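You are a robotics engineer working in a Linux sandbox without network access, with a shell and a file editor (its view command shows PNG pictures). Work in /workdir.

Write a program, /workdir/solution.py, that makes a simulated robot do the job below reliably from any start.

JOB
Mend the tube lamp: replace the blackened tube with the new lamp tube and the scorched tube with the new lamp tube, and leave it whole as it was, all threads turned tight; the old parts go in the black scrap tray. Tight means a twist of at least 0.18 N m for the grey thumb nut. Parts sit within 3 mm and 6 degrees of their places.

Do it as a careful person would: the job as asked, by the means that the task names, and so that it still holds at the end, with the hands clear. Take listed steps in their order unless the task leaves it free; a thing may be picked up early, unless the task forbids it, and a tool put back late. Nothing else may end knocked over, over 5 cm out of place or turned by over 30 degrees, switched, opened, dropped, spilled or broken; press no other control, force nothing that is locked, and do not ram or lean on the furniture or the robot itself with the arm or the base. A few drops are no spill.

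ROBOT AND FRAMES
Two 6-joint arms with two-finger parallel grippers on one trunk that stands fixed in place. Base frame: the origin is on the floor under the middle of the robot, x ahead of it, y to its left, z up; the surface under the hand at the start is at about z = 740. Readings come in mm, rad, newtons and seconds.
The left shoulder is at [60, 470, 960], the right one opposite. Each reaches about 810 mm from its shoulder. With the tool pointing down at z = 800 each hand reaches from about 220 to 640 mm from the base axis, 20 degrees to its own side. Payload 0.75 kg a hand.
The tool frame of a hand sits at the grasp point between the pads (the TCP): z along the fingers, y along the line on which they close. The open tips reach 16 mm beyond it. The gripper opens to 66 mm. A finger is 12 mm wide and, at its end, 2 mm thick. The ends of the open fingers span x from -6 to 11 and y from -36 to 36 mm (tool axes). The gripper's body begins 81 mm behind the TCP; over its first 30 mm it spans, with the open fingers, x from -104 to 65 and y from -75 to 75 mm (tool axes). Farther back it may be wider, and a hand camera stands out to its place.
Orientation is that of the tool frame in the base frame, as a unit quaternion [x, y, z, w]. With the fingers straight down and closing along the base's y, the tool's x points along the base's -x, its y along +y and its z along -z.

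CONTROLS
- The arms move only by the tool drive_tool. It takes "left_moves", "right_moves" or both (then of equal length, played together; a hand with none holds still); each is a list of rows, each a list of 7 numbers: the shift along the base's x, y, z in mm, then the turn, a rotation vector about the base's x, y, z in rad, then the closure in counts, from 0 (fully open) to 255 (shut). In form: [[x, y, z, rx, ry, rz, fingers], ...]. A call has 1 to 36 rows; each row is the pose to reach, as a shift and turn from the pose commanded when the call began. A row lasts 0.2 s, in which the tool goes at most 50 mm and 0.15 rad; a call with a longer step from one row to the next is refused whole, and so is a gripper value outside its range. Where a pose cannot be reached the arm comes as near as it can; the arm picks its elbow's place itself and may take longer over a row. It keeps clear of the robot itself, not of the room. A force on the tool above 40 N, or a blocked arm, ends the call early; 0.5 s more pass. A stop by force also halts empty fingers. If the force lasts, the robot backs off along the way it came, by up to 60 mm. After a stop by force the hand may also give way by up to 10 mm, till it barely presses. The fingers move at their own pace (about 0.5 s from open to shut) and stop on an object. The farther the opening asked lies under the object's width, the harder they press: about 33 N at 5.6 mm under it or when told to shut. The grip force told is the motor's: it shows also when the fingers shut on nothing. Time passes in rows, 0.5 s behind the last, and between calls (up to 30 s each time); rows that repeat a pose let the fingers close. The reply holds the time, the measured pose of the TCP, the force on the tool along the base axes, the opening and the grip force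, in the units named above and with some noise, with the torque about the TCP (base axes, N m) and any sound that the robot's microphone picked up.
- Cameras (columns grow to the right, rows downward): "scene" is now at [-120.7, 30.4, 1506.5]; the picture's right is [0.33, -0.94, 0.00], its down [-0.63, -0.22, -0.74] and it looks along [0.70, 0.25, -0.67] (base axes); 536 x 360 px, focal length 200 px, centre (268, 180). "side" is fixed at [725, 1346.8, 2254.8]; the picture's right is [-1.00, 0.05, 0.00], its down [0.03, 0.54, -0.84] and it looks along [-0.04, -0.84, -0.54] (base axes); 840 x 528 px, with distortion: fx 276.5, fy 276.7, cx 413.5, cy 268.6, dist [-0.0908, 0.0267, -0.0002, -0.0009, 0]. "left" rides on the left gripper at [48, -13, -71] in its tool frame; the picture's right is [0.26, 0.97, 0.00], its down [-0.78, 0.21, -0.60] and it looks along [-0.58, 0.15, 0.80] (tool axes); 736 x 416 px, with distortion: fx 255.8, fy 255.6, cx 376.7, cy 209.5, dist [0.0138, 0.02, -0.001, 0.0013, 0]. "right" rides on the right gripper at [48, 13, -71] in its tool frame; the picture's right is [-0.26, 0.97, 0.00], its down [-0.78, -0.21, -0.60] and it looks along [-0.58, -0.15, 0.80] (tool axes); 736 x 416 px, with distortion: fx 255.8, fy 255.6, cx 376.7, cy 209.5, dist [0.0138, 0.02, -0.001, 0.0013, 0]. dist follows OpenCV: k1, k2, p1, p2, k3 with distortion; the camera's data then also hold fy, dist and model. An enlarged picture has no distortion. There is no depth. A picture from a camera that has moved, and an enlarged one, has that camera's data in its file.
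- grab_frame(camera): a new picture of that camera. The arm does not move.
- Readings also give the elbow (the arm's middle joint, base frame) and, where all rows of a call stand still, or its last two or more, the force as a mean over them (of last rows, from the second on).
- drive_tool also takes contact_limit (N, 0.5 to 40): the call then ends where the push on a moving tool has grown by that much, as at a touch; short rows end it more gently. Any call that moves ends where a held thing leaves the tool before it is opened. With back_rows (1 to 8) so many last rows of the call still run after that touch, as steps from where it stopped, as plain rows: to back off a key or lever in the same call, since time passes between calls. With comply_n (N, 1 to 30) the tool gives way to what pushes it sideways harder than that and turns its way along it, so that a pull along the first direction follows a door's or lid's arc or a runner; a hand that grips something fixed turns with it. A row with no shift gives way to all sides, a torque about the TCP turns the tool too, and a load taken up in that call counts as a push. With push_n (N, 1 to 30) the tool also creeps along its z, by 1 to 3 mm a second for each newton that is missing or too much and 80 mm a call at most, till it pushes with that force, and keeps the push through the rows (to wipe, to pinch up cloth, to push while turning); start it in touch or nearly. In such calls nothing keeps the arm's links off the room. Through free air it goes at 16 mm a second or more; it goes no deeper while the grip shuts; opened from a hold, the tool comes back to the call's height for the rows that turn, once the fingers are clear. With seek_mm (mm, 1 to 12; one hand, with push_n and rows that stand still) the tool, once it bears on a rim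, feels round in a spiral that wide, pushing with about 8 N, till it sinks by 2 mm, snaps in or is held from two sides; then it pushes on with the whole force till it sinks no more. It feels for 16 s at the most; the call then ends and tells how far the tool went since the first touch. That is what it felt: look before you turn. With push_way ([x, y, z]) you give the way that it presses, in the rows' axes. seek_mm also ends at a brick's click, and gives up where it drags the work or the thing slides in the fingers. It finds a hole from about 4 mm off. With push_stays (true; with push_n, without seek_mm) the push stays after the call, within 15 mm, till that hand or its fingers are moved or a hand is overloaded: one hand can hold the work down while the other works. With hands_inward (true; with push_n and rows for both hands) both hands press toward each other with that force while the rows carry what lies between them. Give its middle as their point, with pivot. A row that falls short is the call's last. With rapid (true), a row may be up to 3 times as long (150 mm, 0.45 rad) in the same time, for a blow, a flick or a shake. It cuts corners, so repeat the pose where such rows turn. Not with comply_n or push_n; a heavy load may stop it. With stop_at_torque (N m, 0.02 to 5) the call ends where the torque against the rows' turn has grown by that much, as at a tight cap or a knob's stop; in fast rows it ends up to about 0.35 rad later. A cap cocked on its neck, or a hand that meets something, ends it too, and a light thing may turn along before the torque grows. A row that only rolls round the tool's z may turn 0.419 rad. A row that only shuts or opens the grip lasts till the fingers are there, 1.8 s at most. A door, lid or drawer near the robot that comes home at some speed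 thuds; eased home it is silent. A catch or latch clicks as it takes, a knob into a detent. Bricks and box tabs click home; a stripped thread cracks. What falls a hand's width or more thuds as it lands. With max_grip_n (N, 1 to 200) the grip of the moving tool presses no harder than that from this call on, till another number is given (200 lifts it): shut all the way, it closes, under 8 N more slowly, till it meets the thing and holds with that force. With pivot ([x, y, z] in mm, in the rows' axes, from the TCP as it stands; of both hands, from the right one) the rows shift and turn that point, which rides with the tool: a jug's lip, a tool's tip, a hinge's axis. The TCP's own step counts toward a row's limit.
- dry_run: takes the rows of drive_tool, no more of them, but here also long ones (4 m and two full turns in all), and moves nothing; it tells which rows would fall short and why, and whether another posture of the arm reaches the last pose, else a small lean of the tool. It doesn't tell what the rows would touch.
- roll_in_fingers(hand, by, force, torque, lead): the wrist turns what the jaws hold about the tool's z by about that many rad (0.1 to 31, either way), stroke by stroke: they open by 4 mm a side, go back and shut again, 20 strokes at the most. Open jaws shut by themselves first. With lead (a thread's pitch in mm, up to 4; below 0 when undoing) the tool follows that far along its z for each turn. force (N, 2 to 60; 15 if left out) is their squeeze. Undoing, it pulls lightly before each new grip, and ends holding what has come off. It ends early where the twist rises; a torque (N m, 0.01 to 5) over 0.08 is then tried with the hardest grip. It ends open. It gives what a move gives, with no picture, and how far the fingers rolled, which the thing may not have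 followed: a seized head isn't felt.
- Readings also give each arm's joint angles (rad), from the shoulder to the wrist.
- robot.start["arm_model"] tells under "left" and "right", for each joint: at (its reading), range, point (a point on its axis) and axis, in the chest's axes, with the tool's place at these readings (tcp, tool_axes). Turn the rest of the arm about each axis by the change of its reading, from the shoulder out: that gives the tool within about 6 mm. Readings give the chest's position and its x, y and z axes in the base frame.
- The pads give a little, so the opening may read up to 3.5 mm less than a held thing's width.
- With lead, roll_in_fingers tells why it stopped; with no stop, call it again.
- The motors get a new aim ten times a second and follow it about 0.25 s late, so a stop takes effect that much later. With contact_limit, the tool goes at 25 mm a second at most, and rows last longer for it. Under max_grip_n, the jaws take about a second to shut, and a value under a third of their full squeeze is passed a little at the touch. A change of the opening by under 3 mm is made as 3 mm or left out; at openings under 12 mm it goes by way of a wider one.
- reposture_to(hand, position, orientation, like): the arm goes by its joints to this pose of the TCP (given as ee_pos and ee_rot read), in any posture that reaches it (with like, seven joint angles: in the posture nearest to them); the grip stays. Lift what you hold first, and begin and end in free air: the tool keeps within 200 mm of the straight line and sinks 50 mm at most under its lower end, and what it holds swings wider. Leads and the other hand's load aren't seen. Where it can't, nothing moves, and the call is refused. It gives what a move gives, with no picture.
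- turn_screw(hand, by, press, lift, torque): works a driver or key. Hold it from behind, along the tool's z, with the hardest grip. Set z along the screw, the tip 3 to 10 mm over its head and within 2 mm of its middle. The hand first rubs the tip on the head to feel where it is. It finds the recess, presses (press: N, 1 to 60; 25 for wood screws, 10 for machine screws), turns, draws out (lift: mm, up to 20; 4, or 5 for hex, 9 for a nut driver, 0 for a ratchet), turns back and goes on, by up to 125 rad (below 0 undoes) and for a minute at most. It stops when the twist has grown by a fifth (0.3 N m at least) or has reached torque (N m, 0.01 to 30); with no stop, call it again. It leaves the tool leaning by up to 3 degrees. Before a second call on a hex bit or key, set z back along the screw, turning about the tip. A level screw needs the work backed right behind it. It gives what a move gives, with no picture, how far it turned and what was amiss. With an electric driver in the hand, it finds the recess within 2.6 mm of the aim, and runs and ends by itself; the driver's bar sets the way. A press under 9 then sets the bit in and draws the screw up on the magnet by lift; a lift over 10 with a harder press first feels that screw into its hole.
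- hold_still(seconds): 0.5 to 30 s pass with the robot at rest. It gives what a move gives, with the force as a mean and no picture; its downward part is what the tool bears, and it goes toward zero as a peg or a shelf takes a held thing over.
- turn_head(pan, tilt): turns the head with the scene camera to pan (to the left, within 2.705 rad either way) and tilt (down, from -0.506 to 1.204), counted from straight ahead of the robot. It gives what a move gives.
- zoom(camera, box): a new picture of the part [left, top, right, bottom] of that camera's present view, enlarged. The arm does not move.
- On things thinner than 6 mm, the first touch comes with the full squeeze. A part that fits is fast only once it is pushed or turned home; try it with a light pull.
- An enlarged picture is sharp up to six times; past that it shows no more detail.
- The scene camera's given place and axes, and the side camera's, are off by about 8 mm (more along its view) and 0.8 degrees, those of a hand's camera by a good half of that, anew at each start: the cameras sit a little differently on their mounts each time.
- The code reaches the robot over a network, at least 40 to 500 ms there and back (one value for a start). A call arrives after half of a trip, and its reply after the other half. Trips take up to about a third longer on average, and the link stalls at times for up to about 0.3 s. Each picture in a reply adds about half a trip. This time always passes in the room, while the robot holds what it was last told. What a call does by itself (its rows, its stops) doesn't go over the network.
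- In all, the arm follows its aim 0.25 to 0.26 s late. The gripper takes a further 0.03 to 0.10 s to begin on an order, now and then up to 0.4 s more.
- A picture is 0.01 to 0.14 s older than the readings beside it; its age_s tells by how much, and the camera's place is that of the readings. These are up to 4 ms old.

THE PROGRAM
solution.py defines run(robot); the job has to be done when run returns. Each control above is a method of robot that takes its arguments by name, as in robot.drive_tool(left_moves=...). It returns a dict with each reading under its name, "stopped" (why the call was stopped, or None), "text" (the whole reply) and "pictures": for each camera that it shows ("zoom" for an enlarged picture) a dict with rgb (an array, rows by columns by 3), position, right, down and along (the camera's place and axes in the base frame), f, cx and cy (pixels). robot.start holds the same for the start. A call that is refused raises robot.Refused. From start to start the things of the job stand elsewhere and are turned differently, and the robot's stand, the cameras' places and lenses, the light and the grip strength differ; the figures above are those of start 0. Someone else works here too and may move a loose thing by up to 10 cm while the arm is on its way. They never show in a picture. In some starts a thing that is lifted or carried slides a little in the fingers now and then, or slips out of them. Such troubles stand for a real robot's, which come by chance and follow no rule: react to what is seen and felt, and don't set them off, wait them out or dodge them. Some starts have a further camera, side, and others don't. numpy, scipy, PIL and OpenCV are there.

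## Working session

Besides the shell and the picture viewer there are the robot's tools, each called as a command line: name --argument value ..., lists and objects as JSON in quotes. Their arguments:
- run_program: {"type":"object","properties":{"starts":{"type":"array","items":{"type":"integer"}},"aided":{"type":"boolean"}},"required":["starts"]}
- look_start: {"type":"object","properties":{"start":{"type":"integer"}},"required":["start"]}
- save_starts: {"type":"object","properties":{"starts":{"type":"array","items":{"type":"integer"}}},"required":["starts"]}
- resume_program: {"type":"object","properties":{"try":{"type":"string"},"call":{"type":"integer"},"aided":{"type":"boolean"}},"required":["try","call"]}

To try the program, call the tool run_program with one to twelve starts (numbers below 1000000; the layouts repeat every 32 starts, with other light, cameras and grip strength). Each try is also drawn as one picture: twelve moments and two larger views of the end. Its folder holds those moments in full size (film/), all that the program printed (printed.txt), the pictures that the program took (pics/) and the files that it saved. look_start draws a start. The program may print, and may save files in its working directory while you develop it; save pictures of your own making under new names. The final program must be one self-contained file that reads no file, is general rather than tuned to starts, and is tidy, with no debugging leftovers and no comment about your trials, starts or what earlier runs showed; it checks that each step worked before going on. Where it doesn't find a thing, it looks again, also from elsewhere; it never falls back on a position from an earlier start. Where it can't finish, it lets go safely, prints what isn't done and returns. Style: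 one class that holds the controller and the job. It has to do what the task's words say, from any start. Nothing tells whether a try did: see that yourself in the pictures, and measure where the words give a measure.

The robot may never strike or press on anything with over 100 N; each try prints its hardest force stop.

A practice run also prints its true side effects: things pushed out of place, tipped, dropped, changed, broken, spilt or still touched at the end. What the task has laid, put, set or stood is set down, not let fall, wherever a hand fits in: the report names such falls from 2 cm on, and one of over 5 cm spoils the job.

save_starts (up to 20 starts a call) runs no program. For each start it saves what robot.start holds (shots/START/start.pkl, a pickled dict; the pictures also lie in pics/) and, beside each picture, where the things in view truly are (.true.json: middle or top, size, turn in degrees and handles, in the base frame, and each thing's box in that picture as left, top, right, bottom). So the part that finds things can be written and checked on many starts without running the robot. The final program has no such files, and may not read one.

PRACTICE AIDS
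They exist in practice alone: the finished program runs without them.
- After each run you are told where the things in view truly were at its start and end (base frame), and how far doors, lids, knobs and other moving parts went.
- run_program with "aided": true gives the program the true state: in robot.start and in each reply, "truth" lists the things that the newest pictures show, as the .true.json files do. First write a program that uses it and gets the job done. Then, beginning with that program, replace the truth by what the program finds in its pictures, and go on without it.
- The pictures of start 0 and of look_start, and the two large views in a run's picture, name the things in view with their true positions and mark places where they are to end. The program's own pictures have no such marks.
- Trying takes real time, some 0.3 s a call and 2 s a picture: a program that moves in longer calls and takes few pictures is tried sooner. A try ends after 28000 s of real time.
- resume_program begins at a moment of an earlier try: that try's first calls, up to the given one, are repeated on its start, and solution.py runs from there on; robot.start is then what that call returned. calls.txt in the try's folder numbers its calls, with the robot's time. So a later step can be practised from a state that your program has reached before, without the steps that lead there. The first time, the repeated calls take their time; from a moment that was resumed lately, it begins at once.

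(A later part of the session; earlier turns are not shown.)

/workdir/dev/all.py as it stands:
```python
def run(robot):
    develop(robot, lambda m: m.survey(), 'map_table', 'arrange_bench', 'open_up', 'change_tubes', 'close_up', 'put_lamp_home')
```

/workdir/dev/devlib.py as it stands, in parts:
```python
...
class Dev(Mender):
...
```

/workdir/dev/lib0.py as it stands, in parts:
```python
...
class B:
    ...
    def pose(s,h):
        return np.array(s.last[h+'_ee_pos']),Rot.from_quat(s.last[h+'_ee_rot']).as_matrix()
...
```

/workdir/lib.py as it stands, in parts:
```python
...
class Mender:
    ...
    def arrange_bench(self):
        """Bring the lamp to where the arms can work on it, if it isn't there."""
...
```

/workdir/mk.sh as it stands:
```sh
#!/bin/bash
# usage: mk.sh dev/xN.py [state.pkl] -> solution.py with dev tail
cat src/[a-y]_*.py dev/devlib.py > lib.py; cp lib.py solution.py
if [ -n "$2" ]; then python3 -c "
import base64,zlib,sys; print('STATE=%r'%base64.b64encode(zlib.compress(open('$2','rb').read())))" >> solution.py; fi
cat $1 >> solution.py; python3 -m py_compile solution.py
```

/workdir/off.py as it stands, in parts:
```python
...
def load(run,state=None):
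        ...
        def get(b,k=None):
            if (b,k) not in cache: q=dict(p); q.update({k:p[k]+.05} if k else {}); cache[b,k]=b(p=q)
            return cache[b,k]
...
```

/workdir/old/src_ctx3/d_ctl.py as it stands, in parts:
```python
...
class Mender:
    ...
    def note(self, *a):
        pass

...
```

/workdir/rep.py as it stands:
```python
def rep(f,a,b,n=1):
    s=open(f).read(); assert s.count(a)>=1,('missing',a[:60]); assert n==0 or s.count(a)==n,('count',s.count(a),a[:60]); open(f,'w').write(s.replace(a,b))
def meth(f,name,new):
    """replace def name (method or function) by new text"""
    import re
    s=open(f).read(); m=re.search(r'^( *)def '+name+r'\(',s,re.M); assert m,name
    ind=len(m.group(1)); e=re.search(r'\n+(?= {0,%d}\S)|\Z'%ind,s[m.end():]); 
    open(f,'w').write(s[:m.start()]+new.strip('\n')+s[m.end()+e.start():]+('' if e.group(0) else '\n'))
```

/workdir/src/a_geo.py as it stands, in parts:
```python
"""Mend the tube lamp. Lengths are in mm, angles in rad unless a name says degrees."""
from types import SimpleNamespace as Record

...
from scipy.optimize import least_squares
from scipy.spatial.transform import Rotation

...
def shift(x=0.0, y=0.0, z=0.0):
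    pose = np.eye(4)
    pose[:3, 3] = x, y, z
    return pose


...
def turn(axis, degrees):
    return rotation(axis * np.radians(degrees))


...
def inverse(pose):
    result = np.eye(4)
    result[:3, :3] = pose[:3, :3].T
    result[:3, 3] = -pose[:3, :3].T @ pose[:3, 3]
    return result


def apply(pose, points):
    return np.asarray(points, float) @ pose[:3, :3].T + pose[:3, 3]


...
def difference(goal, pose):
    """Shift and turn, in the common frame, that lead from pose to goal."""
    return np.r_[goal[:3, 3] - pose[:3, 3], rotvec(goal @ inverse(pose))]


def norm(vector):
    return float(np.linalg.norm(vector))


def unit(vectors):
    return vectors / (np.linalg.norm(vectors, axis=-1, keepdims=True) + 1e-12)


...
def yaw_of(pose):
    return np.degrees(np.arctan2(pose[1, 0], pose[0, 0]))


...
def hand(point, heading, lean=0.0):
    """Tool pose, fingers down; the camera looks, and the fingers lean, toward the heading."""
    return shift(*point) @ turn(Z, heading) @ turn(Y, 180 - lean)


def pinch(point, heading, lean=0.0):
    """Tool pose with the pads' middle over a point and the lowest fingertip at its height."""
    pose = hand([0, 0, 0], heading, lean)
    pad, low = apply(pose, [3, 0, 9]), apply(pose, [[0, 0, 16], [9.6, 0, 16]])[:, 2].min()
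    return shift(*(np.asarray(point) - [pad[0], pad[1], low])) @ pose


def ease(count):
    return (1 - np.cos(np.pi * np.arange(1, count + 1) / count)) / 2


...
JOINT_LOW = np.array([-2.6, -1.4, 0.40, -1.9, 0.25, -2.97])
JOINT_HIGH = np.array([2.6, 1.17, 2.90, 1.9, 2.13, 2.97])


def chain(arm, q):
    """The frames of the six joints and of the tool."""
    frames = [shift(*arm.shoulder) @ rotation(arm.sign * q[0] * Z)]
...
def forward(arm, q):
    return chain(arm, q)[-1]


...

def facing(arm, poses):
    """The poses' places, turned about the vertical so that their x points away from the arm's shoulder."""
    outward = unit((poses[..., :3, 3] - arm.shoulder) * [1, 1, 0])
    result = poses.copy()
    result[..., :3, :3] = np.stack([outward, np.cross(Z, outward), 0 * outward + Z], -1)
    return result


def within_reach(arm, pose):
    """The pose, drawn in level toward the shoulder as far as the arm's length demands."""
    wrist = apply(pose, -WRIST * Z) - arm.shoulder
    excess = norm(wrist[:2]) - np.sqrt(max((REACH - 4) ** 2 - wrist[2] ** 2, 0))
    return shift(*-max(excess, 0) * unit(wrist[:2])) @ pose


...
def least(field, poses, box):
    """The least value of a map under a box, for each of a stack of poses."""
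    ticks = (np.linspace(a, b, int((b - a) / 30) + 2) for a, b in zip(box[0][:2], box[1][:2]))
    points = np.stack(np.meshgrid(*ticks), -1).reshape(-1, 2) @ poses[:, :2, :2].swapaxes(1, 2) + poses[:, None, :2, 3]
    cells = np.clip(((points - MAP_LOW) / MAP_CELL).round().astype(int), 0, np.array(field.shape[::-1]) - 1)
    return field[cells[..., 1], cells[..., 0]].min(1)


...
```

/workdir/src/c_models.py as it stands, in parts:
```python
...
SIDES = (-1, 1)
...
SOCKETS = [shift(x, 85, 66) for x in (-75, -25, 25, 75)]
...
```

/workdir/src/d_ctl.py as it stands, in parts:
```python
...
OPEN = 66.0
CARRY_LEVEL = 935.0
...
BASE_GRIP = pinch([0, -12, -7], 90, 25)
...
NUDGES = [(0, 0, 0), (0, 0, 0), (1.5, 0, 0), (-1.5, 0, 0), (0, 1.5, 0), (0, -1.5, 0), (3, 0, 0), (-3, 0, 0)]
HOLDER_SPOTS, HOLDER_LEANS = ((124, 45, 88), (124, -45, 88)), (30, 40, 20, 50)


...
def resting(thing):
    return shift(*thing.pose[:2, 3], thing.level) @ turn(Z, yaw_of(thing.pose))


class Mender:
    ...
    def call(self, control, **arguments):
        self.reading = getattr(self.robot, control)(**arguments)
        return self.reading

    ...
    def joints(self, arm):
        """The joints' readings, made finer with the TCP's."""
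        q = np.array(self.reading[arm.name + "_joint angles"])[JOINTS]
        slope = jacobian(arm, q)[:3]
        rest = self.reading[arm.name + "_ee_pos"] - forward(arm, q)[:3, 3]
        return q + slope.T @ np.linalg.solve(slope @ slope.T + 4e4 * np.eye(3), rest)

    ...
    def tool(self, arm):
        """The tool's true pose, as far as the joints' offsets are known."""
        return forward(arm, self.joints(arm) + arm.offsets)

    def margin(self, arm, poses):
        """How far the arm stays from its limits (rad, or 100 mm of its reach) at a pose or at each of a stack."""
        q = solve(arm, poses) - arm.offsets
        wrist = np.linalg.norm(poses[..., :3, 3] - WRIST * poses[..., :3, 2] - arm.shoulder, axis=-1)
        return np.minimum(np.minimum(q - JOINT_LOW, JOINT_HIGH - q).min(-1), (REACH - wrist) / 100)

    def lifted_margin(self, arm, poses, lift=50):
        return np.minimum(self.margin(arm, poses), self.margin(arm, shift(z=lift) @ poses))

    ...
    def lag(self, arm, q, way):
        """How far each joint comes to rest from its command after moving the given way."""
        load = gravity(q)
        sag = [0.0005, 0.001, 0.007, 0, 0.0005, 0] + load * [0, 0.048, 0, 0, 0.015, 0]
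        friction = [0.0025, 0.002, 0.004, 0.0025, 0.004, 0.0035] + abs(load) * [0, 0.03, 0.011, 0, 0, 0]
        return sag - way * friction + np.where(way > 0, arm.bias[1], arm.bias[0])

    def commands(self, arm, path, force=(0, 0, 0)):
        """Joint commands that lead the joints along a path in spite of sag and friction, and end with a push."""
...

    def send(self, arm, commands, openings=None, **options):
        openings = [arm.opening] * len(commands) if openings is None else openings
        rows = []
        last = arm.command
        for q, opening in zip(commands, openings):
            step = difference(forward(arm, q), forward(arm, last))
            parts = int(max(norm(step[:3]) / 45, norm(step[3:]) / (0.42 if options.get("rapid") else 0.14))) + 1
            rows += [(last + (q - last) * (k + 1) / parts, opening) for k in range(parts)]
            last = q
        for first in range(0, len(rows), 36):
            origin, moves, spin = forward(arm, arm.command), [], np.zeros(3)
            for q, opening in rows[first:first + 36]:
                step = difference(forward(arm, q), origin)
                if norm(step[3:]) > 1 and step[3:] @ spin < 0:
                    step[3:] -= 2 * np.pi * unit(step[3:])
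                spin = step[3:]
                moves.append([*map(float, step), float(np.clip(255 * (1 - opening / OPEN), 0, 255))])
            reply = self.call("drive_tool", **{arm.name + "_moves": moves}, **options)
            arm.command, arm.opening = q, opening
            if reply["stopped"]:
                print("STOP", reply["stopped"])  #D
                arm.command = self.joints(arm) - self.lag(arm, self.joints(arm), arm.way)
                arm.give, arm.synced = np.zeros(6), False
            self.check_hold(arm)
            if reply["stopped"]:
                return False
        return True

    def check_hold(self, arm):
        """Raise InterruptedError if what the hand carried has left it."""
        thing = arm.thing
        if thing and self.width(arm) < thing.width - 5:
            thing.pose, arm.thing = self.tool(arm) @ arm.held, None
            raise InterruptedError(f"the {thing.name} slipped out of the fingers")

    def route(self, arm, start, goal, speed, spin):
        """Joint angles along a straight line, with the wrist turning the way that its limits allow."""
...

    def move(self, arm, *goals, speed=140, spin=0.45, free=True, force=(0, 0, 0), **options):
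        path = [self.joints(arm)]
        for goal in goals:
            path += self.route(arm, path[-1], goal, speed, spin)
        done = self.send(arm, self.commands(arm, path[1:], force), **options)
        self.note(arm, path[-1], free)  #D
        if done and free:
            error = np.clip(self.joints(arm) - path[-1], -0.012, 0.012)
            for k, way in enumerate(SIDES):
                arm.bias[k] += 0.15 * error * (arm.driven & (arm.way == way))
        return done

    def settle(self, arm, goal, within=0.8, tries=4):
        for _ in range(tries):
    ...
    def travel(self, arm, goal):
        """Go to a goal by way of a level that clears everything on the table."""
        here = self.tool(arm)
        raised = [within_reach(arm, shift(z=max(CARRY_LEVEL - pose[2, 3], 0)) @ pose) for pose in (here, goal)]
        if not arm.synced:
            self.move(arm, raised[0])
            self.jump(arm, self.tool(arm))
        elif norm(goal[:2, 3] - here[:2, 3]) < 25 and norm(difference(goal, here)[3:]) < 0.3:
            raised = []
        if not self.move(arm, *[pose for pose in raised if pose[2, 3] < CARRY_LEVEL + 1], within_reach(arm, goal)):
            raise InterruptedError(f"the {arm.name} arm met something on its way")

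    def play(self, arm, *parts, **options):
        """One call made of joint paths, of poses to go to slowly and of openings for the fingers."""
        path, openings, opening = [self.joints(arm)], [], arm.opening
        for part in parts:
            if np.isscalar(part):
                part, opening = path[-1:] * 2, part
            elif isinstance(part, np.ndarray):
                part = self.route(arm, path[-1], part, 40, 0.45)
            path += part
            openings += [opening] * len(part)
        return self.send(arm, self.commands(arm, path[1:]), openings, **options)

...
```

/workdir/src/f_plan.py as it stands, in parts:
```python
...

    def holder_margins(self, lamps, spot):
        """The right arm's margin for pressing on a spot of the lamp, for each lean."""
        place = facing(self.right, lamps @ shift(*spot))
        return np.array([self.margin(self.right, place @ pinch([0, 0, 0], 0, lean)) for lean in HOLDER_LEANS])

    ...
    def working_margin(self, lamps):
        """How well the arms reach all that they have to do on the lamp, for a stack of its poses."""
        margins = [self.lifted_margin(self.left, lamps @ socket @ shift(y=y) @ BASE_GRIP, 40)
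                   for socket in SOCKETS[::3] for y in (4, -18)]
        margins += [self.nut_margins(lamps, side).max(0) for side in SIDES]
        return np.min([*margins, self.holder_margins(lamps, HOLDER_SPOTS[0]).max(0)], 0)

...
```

View /workdir/runs/028_start6/film.png

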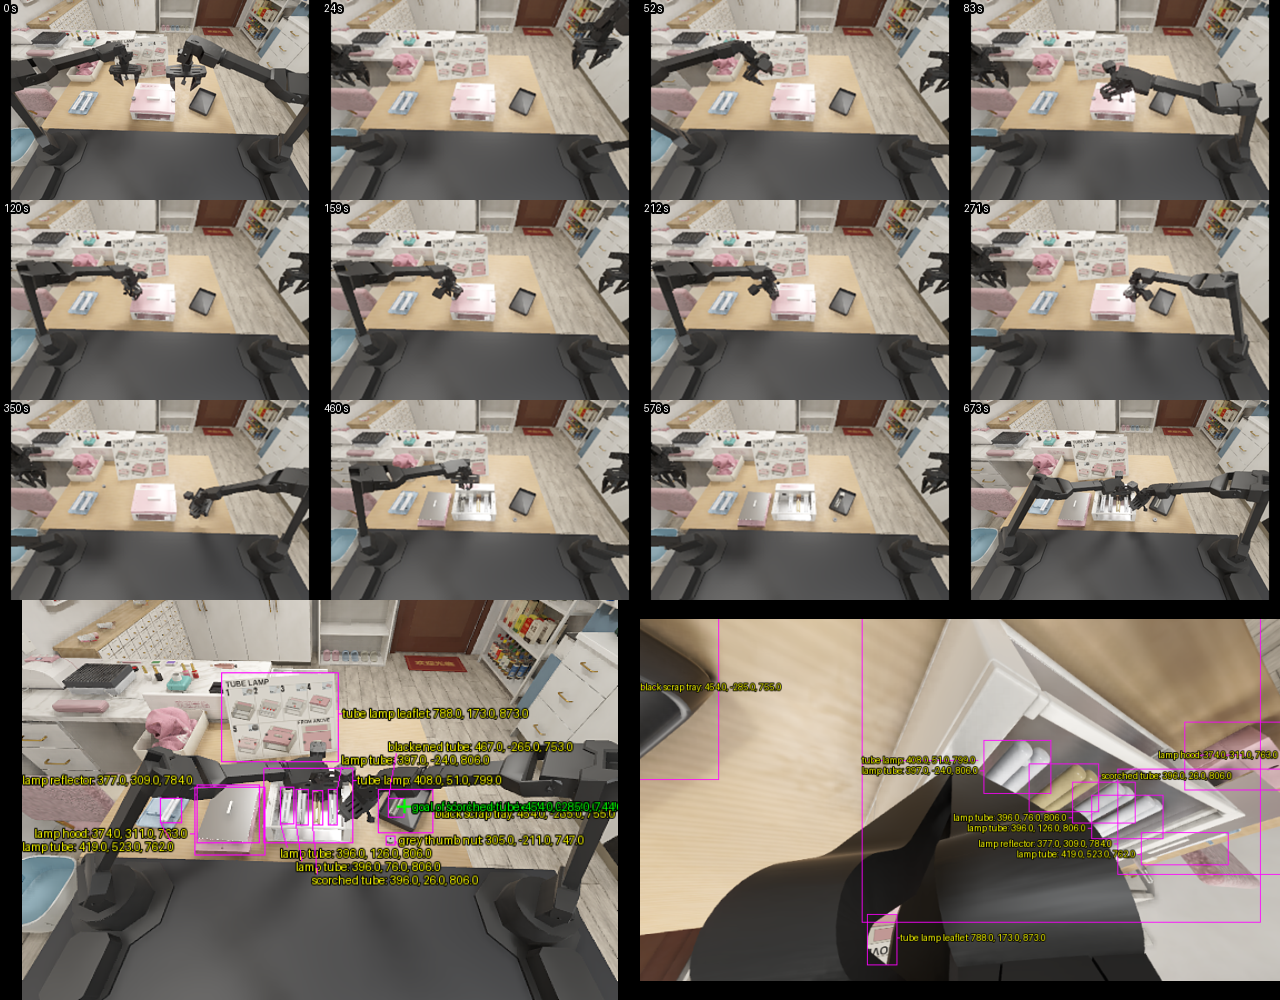

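```bash
cd /workdir && cat t13.py | head -60; python3 - <<'E'
from rep import *
rep('src/a_geo.py','from scipy.spatial.transform import Rotation','from scipy.spatial import KDTree\nfrom scipy.spatial.transform import Rotation')
rep('src/a_geo.py','''JOINT_HIGH = np.array([2.6, 1.17, 2.90, 1.9, 2.13, 2.97])
''','''JOINT_HIGH = np.array([2.6, 1.17, 2.90, 1.9, 2.13, 2.97])
HAND_BOXES = (((-29, -45, -70), (27, 45, -35)), ((-30, -78, -97), (30, 78, -70)), ((30, -36, -100), (65, 36, -62)),
              ((-104, -35, -140), (-30, 35, -85)), ((-36, -42, -240), (36, 42, -97)))
HAND_POINTS = np.concatenate([lattice(*box, 22) for box in HAND_BOXES])
''')
rep('src/a_geo.py','''def ease(count):''','''def lattice(low, high, pitch):
    """Points that fill a box."""
    ticks = (np.linspace(a, b, int((b - a) / pitch) + 2) for a, b in zip(low, high))
    return np.stack(np.meshgrid(*ticks), -1).reshape(-1, len(low))


def ease(count):''')
rep('src/a_geo.py','''    ticks = (np.linspace(a, b, int((b - a) / 30) + 2) for a, b in zip(box[0][:2], box[1][:2]))
    points = np.stack(np.meshgrid(*ticks), -1).reshape(-1, 2) @ poses[:, :2, :2].swapaxes(1, 2) + poses[:, None, :2, 3]
''','''    points = lattice(box[0][:2], box[1][:2], 30) @ poses[:, :2, :2].swapaxes(1, 2) + poses[:, None, :2, 3]
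''')
E
./mk.sh dev/all.py; cat > t14.py <<'E'
from lib import *
import pickle
print(len(HAND_POINTS))
for s,ns in ((6,(273,290,305,309,313)),(7,(300,316,320)),(18,(218,219,220,221,222)),(28,(228,229,230,231,232))):
    L=pickle.load(open(f'runs/028_start{s}/log.pkl','rb'))
    off={v['arm']:v['offsets'] for v in L['views']}
    arms={n:Record(sign=g,shoulder=np.array([60.,-470*g,960])) for n,g in (('left',-1),('right',1))}
    last={}
    for m in L['moves']:
        last[m['arm']]=forward(arms[m['arm']],m['q']+off[m['arm']])
        if m['n'] in ns:
            a,b=apply(last['left'],HAND_POINTS),apply(last['right'],HAND_POINTS)
            d,i=KDTree(a).query(b); k=d.argmin()
            print(s,m['n'],m['arm'],'dist %.0f'%d[k],'left pt',HAND_POINTS[i[k]],'right pt',HAND_POINTS[k],m['F'])
E
./py t14.py
```

```text
from off import *
import time
M=pickle.load(open('maps.pkl','rb'))
def fake(s):
    m=Dev.__new__(Dev); V,S=load(RUN[s],'survey'); m.left,m.right=S['left'],S['right']; m.arms=[m.left,m.right]; m.loose=[]; m.views=V
    m.lamp=make_thing('lamp',closed_lamp(),LAMP_BOX,S['lamp']); m.map_table(); return m
if __name__=='__main__':
  import os
  if not os.path.exists('fakes.pkl'): pickle.dump([fake(s).__dict__ for s in range(32)],open('fakes.pkl','wb'))
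  ims=[]
  for s,d in enumerate(pickle.load(open('fakes.pkl','rb'))):
    m=Dev.__new__(Dev); m.__dict__.update(d); t0=time.time(); start=m.lamp.pose
    def drag(goal): m.lamp.pose=shift(4,-4)@goal@turn(Z,2)
    m.drag_lamp=drag; print(s,end=' '); 
    import io; buf=io.StringIO()
    with contextlib.redirect_stdout(buf): m.arrange_bench()
    print(buf.getvalue().replace('\n',' ').replace('plan','|').replace('  ',' '),round(time.time()-t0,1))
    im=np.zeros(m.from_edge.shape+(3,),np.uint8); im[m.from_edge>0]=(150,200,220); im[(m.from_clutter<0)|(m.room()<0)]=(0,0,160); im[footprint(start,LAMP_BOX)]=(220,200,255)
    im[footprint(m.lamp.pose,LAMP_BOX)]=(200,100,255); a,g=m.choose_grip(m.hood,m.lamp.pose,m.hood_place); im[footprint(m.hood_place,HOOD_BOX)]=(0,160,0) if a is m.left else (160,0,0)
    for side in SIDES:
        a=m.plan_strokes(side).arm; m.tool=lambda arm:m.stud(arm,side); p=m.nut_place(a); m.loose.append(Record(pose=p,box=NUT_BOX)); im[footprint(p,NUT_BOX)]=(0,160,0) if a is m.left else (160,0,0)
    im=upright(im).copy(); cv2.putText(im,str(s),(5,20),0,.6,(255,255,255),2); ims.append(im)
  cv2.imwrite('v/a.png',np.vstack([np.hstack(ims[i:i+4]) for i in range(0,32,4)]))
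525
6 273 right dist 513 left pt [-30. -78. -70.] right pt [-104.   35.  -85.] [-0.8, -0.6, 25.8]
6 290 left dist 79 left pt [ 30. -78. -97.] right pt [-30.  78. -70.] [-11.9, 6.0, 0.9]
6 305 right dist 54 left pt [ 30. -78. -97.] right pt [-104.   35.  -85.] [-0.9, -2.2, 24.6]
6 309 left dist 6 left pt [ 65. -18. -81.] right pt [-104.    17.5  -85. ] [7.6, -8.6, -2.2]
6 313 left dist 5 left pt [  36.   -42.  -178.7] right pt [ -85.5   35.  -103.3] [-5.4, 8.0, 0.5]
7 300 left dist 83 left pt [-30. -78. -97.] right pt [-104.   35.  -85.] [-13.6, 7.5, 5.0]
7 316 right dist 57 left pt [ 30. -78. -97.] right pt [-104.    17.5  -85. ] [0.4, -1.9, 23.0]
7 320 left dist 4 left pt [ 65. -36. -62.] right pt [-85.5   0.  -85. ] [0.5, -0.2, 3.7]
18 218 right dist 3 left pt [-30. -78. -70.] right pt [ -67.     0.  -103.3] [-2.4, -0.4, 17.1]
18 219 right dist 3 left pt [-30. -78. -70.] right pt [ -67.     0.  -103.3] [-1.7, 0.4, 16.9]
18 220 right dist 4 left pt [ 10. -78. -70.] right pt [ -48.5   35.  -103.3] [-5.1, -5.2, 19.5]
18 221 right dist 4 left pt [-30.  -58.5 -70. ] right pt [ -85.5    0.  -103.3] [-1.8, 4.5, 32.6]
18 222 left dist 7 left pt [-10. -78. -97.] right pt [-67.  35. -85.] [-0.4, 9.3, -8.1]
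28 228 right dist 2 left pt [ 30. -78. -70.] right pt [-30.   19.5 -97. ] [-13.2, -20.7, 24.4]
28 229 right dist 4 left pt [-30.  -58.5 -70. ] right pt [-104.   35.  -85.] [1.4, -2.4, 11.9]
28 230 right dist 3 left pt [-30.  -58.5 -70. ] right pt [-104.   35.  -85.] [-6.8, -10.7, 18.1]
28 231 right dist 6 left pt [-10.  -58.5 -70. ] right pt [-104.    35.  -103.3] [1.6, -0.4, 29.7]
28 232 left dist 7 left pt [ 47.5 -36.  -62. ] right pt [-30.  78. -97.] [-4.2, 4.1, -1.4]
```

```bash
cd /workdir && python3 - <<'E'
from rep import *
rep('src/a_geo.py','''def facing(arm, poses):''','''def hand_gaps(poses, others):
    """How far a hand at each of a stack of poses stays from one at any of the other poses, up to 60 mm."""
    cloud = lambda stack: HAND_POINTS @ stack[:, :3, :3].swapaxes(1, 2) + stack[:, None, :3, 3]
    distances, _ = KDTree(cloud(np.array(others)).reshape(-1, 3)).query(cloud(np.array(poses)), distance_upper_bound=60)
    return np.minimum(distances.min(1), 60)


def facing(arm, poses):''')
meth('src/d_ctl.py','send','''
    def send(self, arm, commands, openings=None, **options):
        openings = [arm.opening] * len(commands) if openings is None else openings
        rows = []
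        last = arm.command
        for q, opening in zip(commands, openings):
            step = difference(forward(arm, q), forward(arm, last))
            parts = int(max(norm(step[:3]) / 45, norm(step[3:]) / (0.42 if options.get("rapid") else 0.14))) + 1
            rows += [(last + (q - last) * (k + 1) / parts, opening) for k in range(parts)]
            last = q
        for first in range(0, len(rows), 36):
            origin, moves, spin = forward(arm, arm.command), [], np.zeros(3)
            for q, opening in rows[first:first + 36]:
                step = difference(forward(arm, q), origin)
                if norm(step[3:]) > 1 and step[3:] @ spin < 0:
                    step[3:] -= 2 * np.pi * unit(step[3:])
                spin = step[3:]
                moves.append([*map(float, step), float(np.clip(255 * (1 - opening / OPEN), 0, 255))])
            stopped = self.call("drive_tool", **{arm.name + "_moves": moves}, **options)["stopped"]
            arm.command, arm.opening = q, opening
            if stopped:
                arm.command = self.joints(arm) - self.lag(arm, self.joints(arm), arm.way)
                arm.give, arm.synced = np.zeros(6), False
            self.check_hold(arm)
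            if stopped:
                raise InterruptedError(f"the {arm.name} arm was stopped")

    def check_path(self, arm, path):
        """Raise InterruptedError if a joint path would bring the hand up against the other one."""
        gaps = hand_gaps([forward(arm, q + arm.offsets) for q in path], [self.tool(self.arms[arm is self.left])])
        if gaps.min() < 60: print("      gap", gaps.min().round())  #D
        if gaps.min() < min(14, gaps[0] - 3):
            raise InterruptedError("the hands are in each other's way")
''')
meth('src/d_ctl.py','move','''
    def move(self, arm, *goals, speed=140, spin=0.45, free=True, force=(0, 0, 0), **options):
        path = [self.joints(arm)]
        for goal in goals:
            path += self.route(arm, path[-1], goal, speed, spin)
        self.check_path(arm, path)
        self.send(arm, self.commands(arm, path[1:], force), **options)
        self.note(arm, path[-1], free)  #D
        if free:
            error = np.clip(self.joints(arm) - path[-1], -0.012, 0.012)
            for k, way in enumerate(SIDES):
                arm.bias[k] += 0.15 * error * (arm.driven & (arm.way == way))
''')
rep('src/d_ctl.py','''        if not self.move(arm, *[pose for pose in raised if pose[2, 3] < CARRY_LEVEL + 1], within_reach(arm, goal)):
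            raise InterruptedError(f"the {arm.name} arm met something on its way")
''','''        self.move(arm, *[pose for pose in raised if pose[2, 3] < CARRY_LEVEL + 1], within_reach(arm, goal))
''')
rep('src/d_ctl.py','        return self.send(arm, self.commands(arm, path[1:]), openings, **options)','        self.send(arm, self.commands(arm, path[1:]), openings, **options)')
rep('src/d_ctl.py','''HOLDER_SPOTS, HOLDER_LEANS = ((124, 45, 88), (124, -45, 88)), (30, 40, 20, 50)
''','')
meth('src/f_plan.py','holder_margins','''
    def holder_margin(self, lamps):
        """The right arm's margin for pressing on the lamp's right wall."""
        place = facing(self.right, lamps @ shift(124, -45, 88))
        return np.max([self.margin(self.right, place @ pinch([0, 0, 0], 0, lean)) for lean in (30, 45)], 0)

    def holder_grip(self, socket):
        """How the right hand best presses on the lamp and stays clear of the left one at a socket."""
        arm, lamp, grips, worth = self.right, resting(self.lamp), [], []
        for y, swing, lean, roll in product((-68, -45, -22, 22, 45, 68), range(-40, 41, 20), (20, 30, 40, 50, 60), (0, 150, -150)):
            place = inverse(lamp) @ facing(arm, lamp @ shift(124, y, 88))
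            tilt = hand([0, 0, 0], swing, lean) @ turn(Z, roll)
            tips = apply(tilt, [[0, 0, 16], [9.6, 0, 16]])
            grip = place @ shift(*-tips[tips[:, 2].argmin()]) @ tilt
            body = apply(grip, HAND_POINTS[HAND_POINTS[:, 2] < -50])
            above = (body[:, 0] < 150) & (abs(body[:, 1] - 33) < 135)
            if (body[:, 2] > np.where(above, 130, 85)).all():
                grips.append(grip)
                worth.append(-abs(y - 35) / 15 - abs(swing) / 10 - abs(lean - 35) / 5 - abs(roll) / 50)
        grips = np.array(grips)
        busy = [shift(0, y, z) @ SOCKETS[socket] @ BASE_GRIP for y in (2, -35) for z in (0, 35, 70, 120)]
        gaps, margins = hand_gaps(grips, busy), self.lifted_margin(arm, lamp @ grips, 30)
        best = (worth + 2 * np.minimum(gaps, 40) + 300 * np.minimum(margins, 0.1)).argmax()
        print("holder", socket, grips[best][:3, 3], grips[best][:3, 2], grips[best][2, 0].round(1), gaps[best].round(), margins[best].round(2))  #D
        return grips[best]
''')
rep('src/f_plan.py','self.holder_margins(lamps, HOLDER_SPOTS[0]).max(0)','self.holder_margin(lamps)')
rep('src/a_geo.py','from types import','from itertools import product\nfrom types import')
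E
./mk.sh dev/all.py; cat > t15.py <<'E'
from off import *
import time, io
for s,d in enumerate(pickle.load(open('fakes.pkl','rb'))):
    m=Dev.__new__(Dev); m.__dict__.update(d); t0=time.time(); start=m.lamp.pose
    def drag(goal): m.lamp.pose=goal
    m.drag_lamp=drag
    with contextlib.redirect_stdout(io.StringIO()): m.arrange_bench()
    buf=io.StringIO(); t0=time.time()
    with contextlib.redirect_stdout(buf):
        for k in (1,2,3): m.holder_grip(k)
    print(s, '%.0f'%yaw_of(m.lamp.pose), m.lamp.pose[:2,3].round(), buf.getvalue().replace('\n',' ').replace('holder','|').replace('  ',' '), round(time.time()-t0,1))
E
./py t15.py
```

```text
0 -110 [417.  84.] | 1 [131.5 42.2 101.9] [-0.5 0.2 -0.9] 0.4 47.0 0.13 | 2 [128. -72.6 105.6] [-0.5 0.6 -0.6] -0.8 36.0 0.4 | 3 [130.7 -75.8 100.3] [-0.4 0.5 -0.8] 0.6 11.0 0.35  0.3
1 -88 [383.  66.] | 1 [129.6 42.5 105.6] [-0.7 0.3 -0.6] -0.8 60.0 0.12 | 2 [126.8 -77.9 100.3] [-0.2 0.6 -0.8] 0.6 36.0 0.37 | 3 [126.8 -77.9 100.3] [-0.2 0.6 -0.8] 0.6 12.0 0.37  0.3
2 -94 [349. 171.] | 1 [126.9 44.6 106.4] [-0.6 0.1 -0.8] -0.6 45.0 0.18 | 2 [128.8 -71.8 105.6] [-0.6 0.5 -0.6] -0.8 43.0 0.08 | 3 [129.4 -76.8 100.3] [-0.3 0.5 -0.8] 0.6 11.0 0.4  0.3
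3 -96 [413.  82.] | 1 [126.8 44.2 106.4] [-0.6 0.2 -0.8] -0.6 41.0 0.12 | 2 [128.2 -77.4 100.3] [-0.3 0.6 -0.8] 0.6 36.0 0.36 | 3 [128.2 -77.4 100.3] [-0.3 0.6 -0.8] 0.6 12.0 0.36  0.3
4 -89 [406.  86.] | 1 [129.6 42.6 105.6] [-0.7 0.3 -0.6] -0.8 60.0 0.11 | 2 [126.8 -77.9 100.3] [-0.2 0.6 -0.8] 0.6 36.0 0.38 | 3 [126.8 -77.9 100.3] [-0.2 0.6 -0.8] 0.6 12.0 0.38  0.3
5 -72 [416. 219.] | 1 [132.5 16.2 100.3] [-0.5 0.4 -0.8] 0.6 55.0 0.12 | 2 [129.3 -71. 105.6] [-0.7 0.4 -0.6] -0.8 44.0 0.13 | 3 [127.6 -77.6 100.3] [-0.2 0.6 -0.8] 0.6 12.0 0.26  0.3
6 -92 [384.  55.] | 1 [129.7 42.9 105.6] [-0.7 0.3 -0.6] -0.8 60.0 0.11 | 2 [127.5 -77.7 100.3] [-0.2 0.6 -0.8] 0.6 36.0 0.37 | 3 [127.5 -77.7 100.3] [-0.2 0.6 -0.8] 0.6 12.0 0.37  0.3
7 -89 [401.  82.] | 1 [129.6 42.6 105.6] [-0.7 0.3 -0.6] -0.8 60.0 0.11 | 2 [126.8 -77.9 100.3] [-0.2 0.6 -0.8] 0.6 36.0 0.38 | 3 [126.8 -77.9 100.3] [-0.2 0.6 -0.8] 0.6 12.0 0.38  0.3
8 -88 [394.  66.] | 1 [129.5 42.5 105.6] [-0.7 0.3 -0.6] -0.8 60.0 0.16 | 2 [129.9 -76.4 100.3] [-0.4 0.5 -0.8] 0.6 37.0 0.11 | 3 [126.7 -77.9 100.3] [-0.2 0.6 -0.8] 0.6 12.0 0.42  0.3
9 -104 [491. 285.] | 1 [129.9 -46.6 105.6] [-0.7 0.2 -0.6] -0.8 60.0 0.11 | 2 [129.9 -69.4 105.6] [-0.7 0.2 -0.6] -0.8 38.0 0.14 | 3 [129.9 -69.4 105.6] [-0.7 0.2 -0.6] -0.8 6.0 0.14  0.3
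10 -94 [408.  87.] | 1 [126.8 44.1 106.4] [-0.6 0.2 -0.8] -0.6 40.0 0.15 | 2 [127.9 -77.5 100.3] [-0.2 0.6 -0.8] 0.6 36.0 0.38 | 3 [127.9 -77.5 100.3] [-0.2 0.6 -0.8] 0.6 12.0 0.38  0.3
11 -142 [443. 143.] | 1 [126.9 45. 106.4] [-0.6 -0. -0.8] -0.6 49.0 0.14 | 2 [130. -69.1 105.6] [-0.8 0.1 -0.6] -0.8 36.0 0.33 | 3 [126.9 67.9 106.4] [-0.6 0. -0.8] -0.6 3.0 0.13  0.3
12 -102 [421.  66.] | 1 [130.8 40.8 101.9] [-0.4 0.3 -0.9] 0.4 44.0 0.13 | 2 [129.1 -76.9 100.3] [-0.3 0.6 -0.8] 0.6 36.0 0.33 | 3 [129.1 -76.9 100.3] [-0.3 0.6 -0.8] 0.6 11.0 0.33  0.3
13 -79 [355. 116.] | 1 [126.9 44.5 106.4] [-0.6 0.1 -0.8] -0.6 45.0 0.46 | 2 [129.6 -47.3 105.6] [-0.7 0.3 -0.6] -0.8 34.0 0.1 | 3 [125.7 -78.1 100.3] [-0.1 0.6 -0.8] 0.6 13.0 0.36  0.3
14 -86 [420. 156.] | 1 [131.5 38. 100.3] [-0.5 0.4 -0.8] 0.6 40.0 0.11 | 2 [129.9 -69.6 105.6] [-0.7 0.2 -0.6] -0.8 38.0 0.09 | 3 [126.7 -77.9 100.3] [-0.2 0.6 -0.8] 0.6 12.0 0.44  0.3
15 -107 [404. 119.] | 1 [126.9 45. 106.4] [-0.6 0. -0.8] -0.6 49.0 0.16 | 2 [129.3 -71. 105.6] [-0.7 0.4 -0.6] -0.8 44.0 0.12 | 3 [132.9 -73.1 100.3] [-0.6 0.3 -0.8] 0.6 10.0 0.1  0.3
16 -125 [393. 151.] | 1 [126.8 44.2 106.4] [-0.6 0.2 -0.8] -0.6 41.0 0.15 | 2 [129.5 -70.6 105.6] [-0.7 0.3 -0.6] -0.8 43.0 0.46 | 3 [133.9 42.1 100.3] [-0.6 0.2 -0.8] 0.6 5.0 0.13  0.3
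17 -77 [428. 186.] | 1 [129.2 18.9 105.6] [-0.7 0.4 -0.6] -0.8 57.0 0.19 | 2 [129.5 -70.6 105.6] [-0.7 0.3 -0.6] -0.8 43.0 0.12 | 3 [128.2 -77.4 100.3] [-0.3 0.6 -0.8] 0.6 12.0 0.2  0.3
18 -106 [402. 223.] | 1 [126.8 44.2 106.4] [-0.6 0.2 -0.8] -0.6 41.0 0.17 | 2 [129.5 -70.7 105.6] [-0.7 0.3 -0.6] -0.8 43.0 0.11 | 3 [131.1 -75.4 100.3] [-0.4 0.5 -0.8] 0.6 11.0 0.32  0.3
19 -118 [433. 104.] | 1 [126.9 45.5 106.4] [-0.6 -0.1 -0.8] -0.6 44.0 0.1 | 2 [128.7 -71.8 105.6] [-0.6 0.5 -0.6] -0.8 43.0 0.41 | 3 [132. -74.4 100.3] [-0.5 0.4 -0.8] 0.6 11.0 0.39  0.3
20 -83 [474. 275.] | 1 [126.3 -69.8 106.4] [-0.5 0.4 -0.8] -0.6 59.0 0.16 | 2 [129.8 -69.8 105.6] [-0.7 0.2 -0.6] -0.8 40.0 0.2 | 3 [132.2 -74.2 100.3] [-0.5 0.4 -0.8] 0.6 11.0 0.19  0.3
21 -97 [366. 113.] | 1 [126.9 44.5 106.4] [-0.6 0.1 -0.8] -0.6 45.0 0.14 | 2 [129.4 -76.7 100.3] [-0.3 0.5 -0.8] 0.6 36.0 0.39 | 3 [129.4 -76.7 100.3] [-0.3 0.5 -0.8] 0.6 11.0 0.39  0.3
22 -75 [453. 258.] | 1 [126. -47.2 106.4] [-0.4 0.5 -0.8] -0.6 40.0 0.16 | 2 [129.5 -70.7 105.6] [-0.7 0.3 -0.6] -0.8 43.0 0.2 | 3 [131.1 -75.4 100.3] [-0.4 0.5 -0.8] 0.6 11.0 0.25  0.3
23 -117 [452. 227.] | 1 [126.9 44.7 106.4] [-0.6 0.1 -0.8] -0.6 46.0 0.26 | 2 [129.8 -69.8 105.6] [-0.7 0.2 -0.6] -0.8 40.0 0.18 | 3 [132.2 -74.2 100.3] [-0.5 0.4 -0.8] 0.6 11.0 0.17  0.3
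24 -80 [392.  79.] | 1 [126.9 44.4 106.4] [-0.6 0.1 -0.8] -0.6 43.0 0.48 | 2 [128.5 -77.3 100.3] [-0.3 0.6 -0.8] 0.6 37.0 0.1 | 3 [125. -78.2 100.3] [-0.1 0.6 -0.8] 0.6 13.0 0.41  0.3
25 -77 [388. 167.] | 1 [129.2 41.9 105.6] [-0.7 0.4 -0.6] -0.8 57.0 0.14 | 2 [129.6 -70.4 105.6] [-0.7 0.3 -0.6] -0.8 43.0 0.09 | 3 [125.1 -78.2 100.3] [-0.1 0.6 -0.8] 0.6 13.0 0.44  0.3
26 -87 [404.  74.] | 1 [129.5 42.4 105.6] [-0.7 0.3 -0.6] -0.8 60.0 0.12 | 2 [129.6 -76.6 100.3] [-0.4 0.5 -0.8] 0.6 36.0 0.08 | 3 [126.4 -78. 100.3] [-0.1 0.6 -0.8] 0.6 12.0 0.39  0.3
27 -78 [445. 207.] | 1 [129.2 41.9 105.6] [-0.7 0.4 -0.6] -0.8 57.0 0.13 | 2 [129.5 -70.5 105.6] [-0.7 0.3 -0.6] -0.8 43.0 0.13 | 3 [125. -78.2 100.3] [-0.1 0.6 -0.8] 0.6 13.0 0.32  0.3
28 -15 [385. 143.] | 1 [123.8 -70.9 106.4] [ 0.1 0.6 -0.8] -0.6 40.0 0.31 | 2 [126.7 -77.9 100.3] [-0.2 0.6 -0.8] 0.6 36.0 0.2 | 3 [123.1 -78.2 100.3] [ 0.1 0.6 -0.8] 0.6 12.0 0.32  0.3
29 -86 [425. 168.] | 1 [131.6 38. 100.3] [-0.5 0.4 -0.8] 0.6 40.0 0.15 | 2 [129.9 -69.5 105.6] [-0.7 0.2 -0.6] -0.8 38.0 0.09 | 3 [126.7 -77.9 100.3] [-0.2 0.6 -0.8] 0.6 12.0 0.43  0.3
30 -72 [396.  75.] | 1 [131.7 38.2 100.3] [-0.5 0.4 -0.8] 0.6 46.0 0.16 | 2 [129.9 -69.6 105.6] [-0.7 0.2 -0.6] -0.8 39.0 0.42 | 3 [123.1 -78.2 100.3] [ 0.1 0.6 -0.8] 0.6 11.0 0.36  0.3
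31 -98 [410.  76.] | 1 [126.8 44.3 106.4] [-0.6 0.2 -0.8] -0.6 42.0 0.15 | 2 [131.4 -75.1 100.3] [-0.5 0.4 -0.8] 0.6 37.0 0.09 | 3 [128.5 -77.2 100.3] [-0.3 0.6 -0.8] 0.6 12.0 0.4  0.3
```

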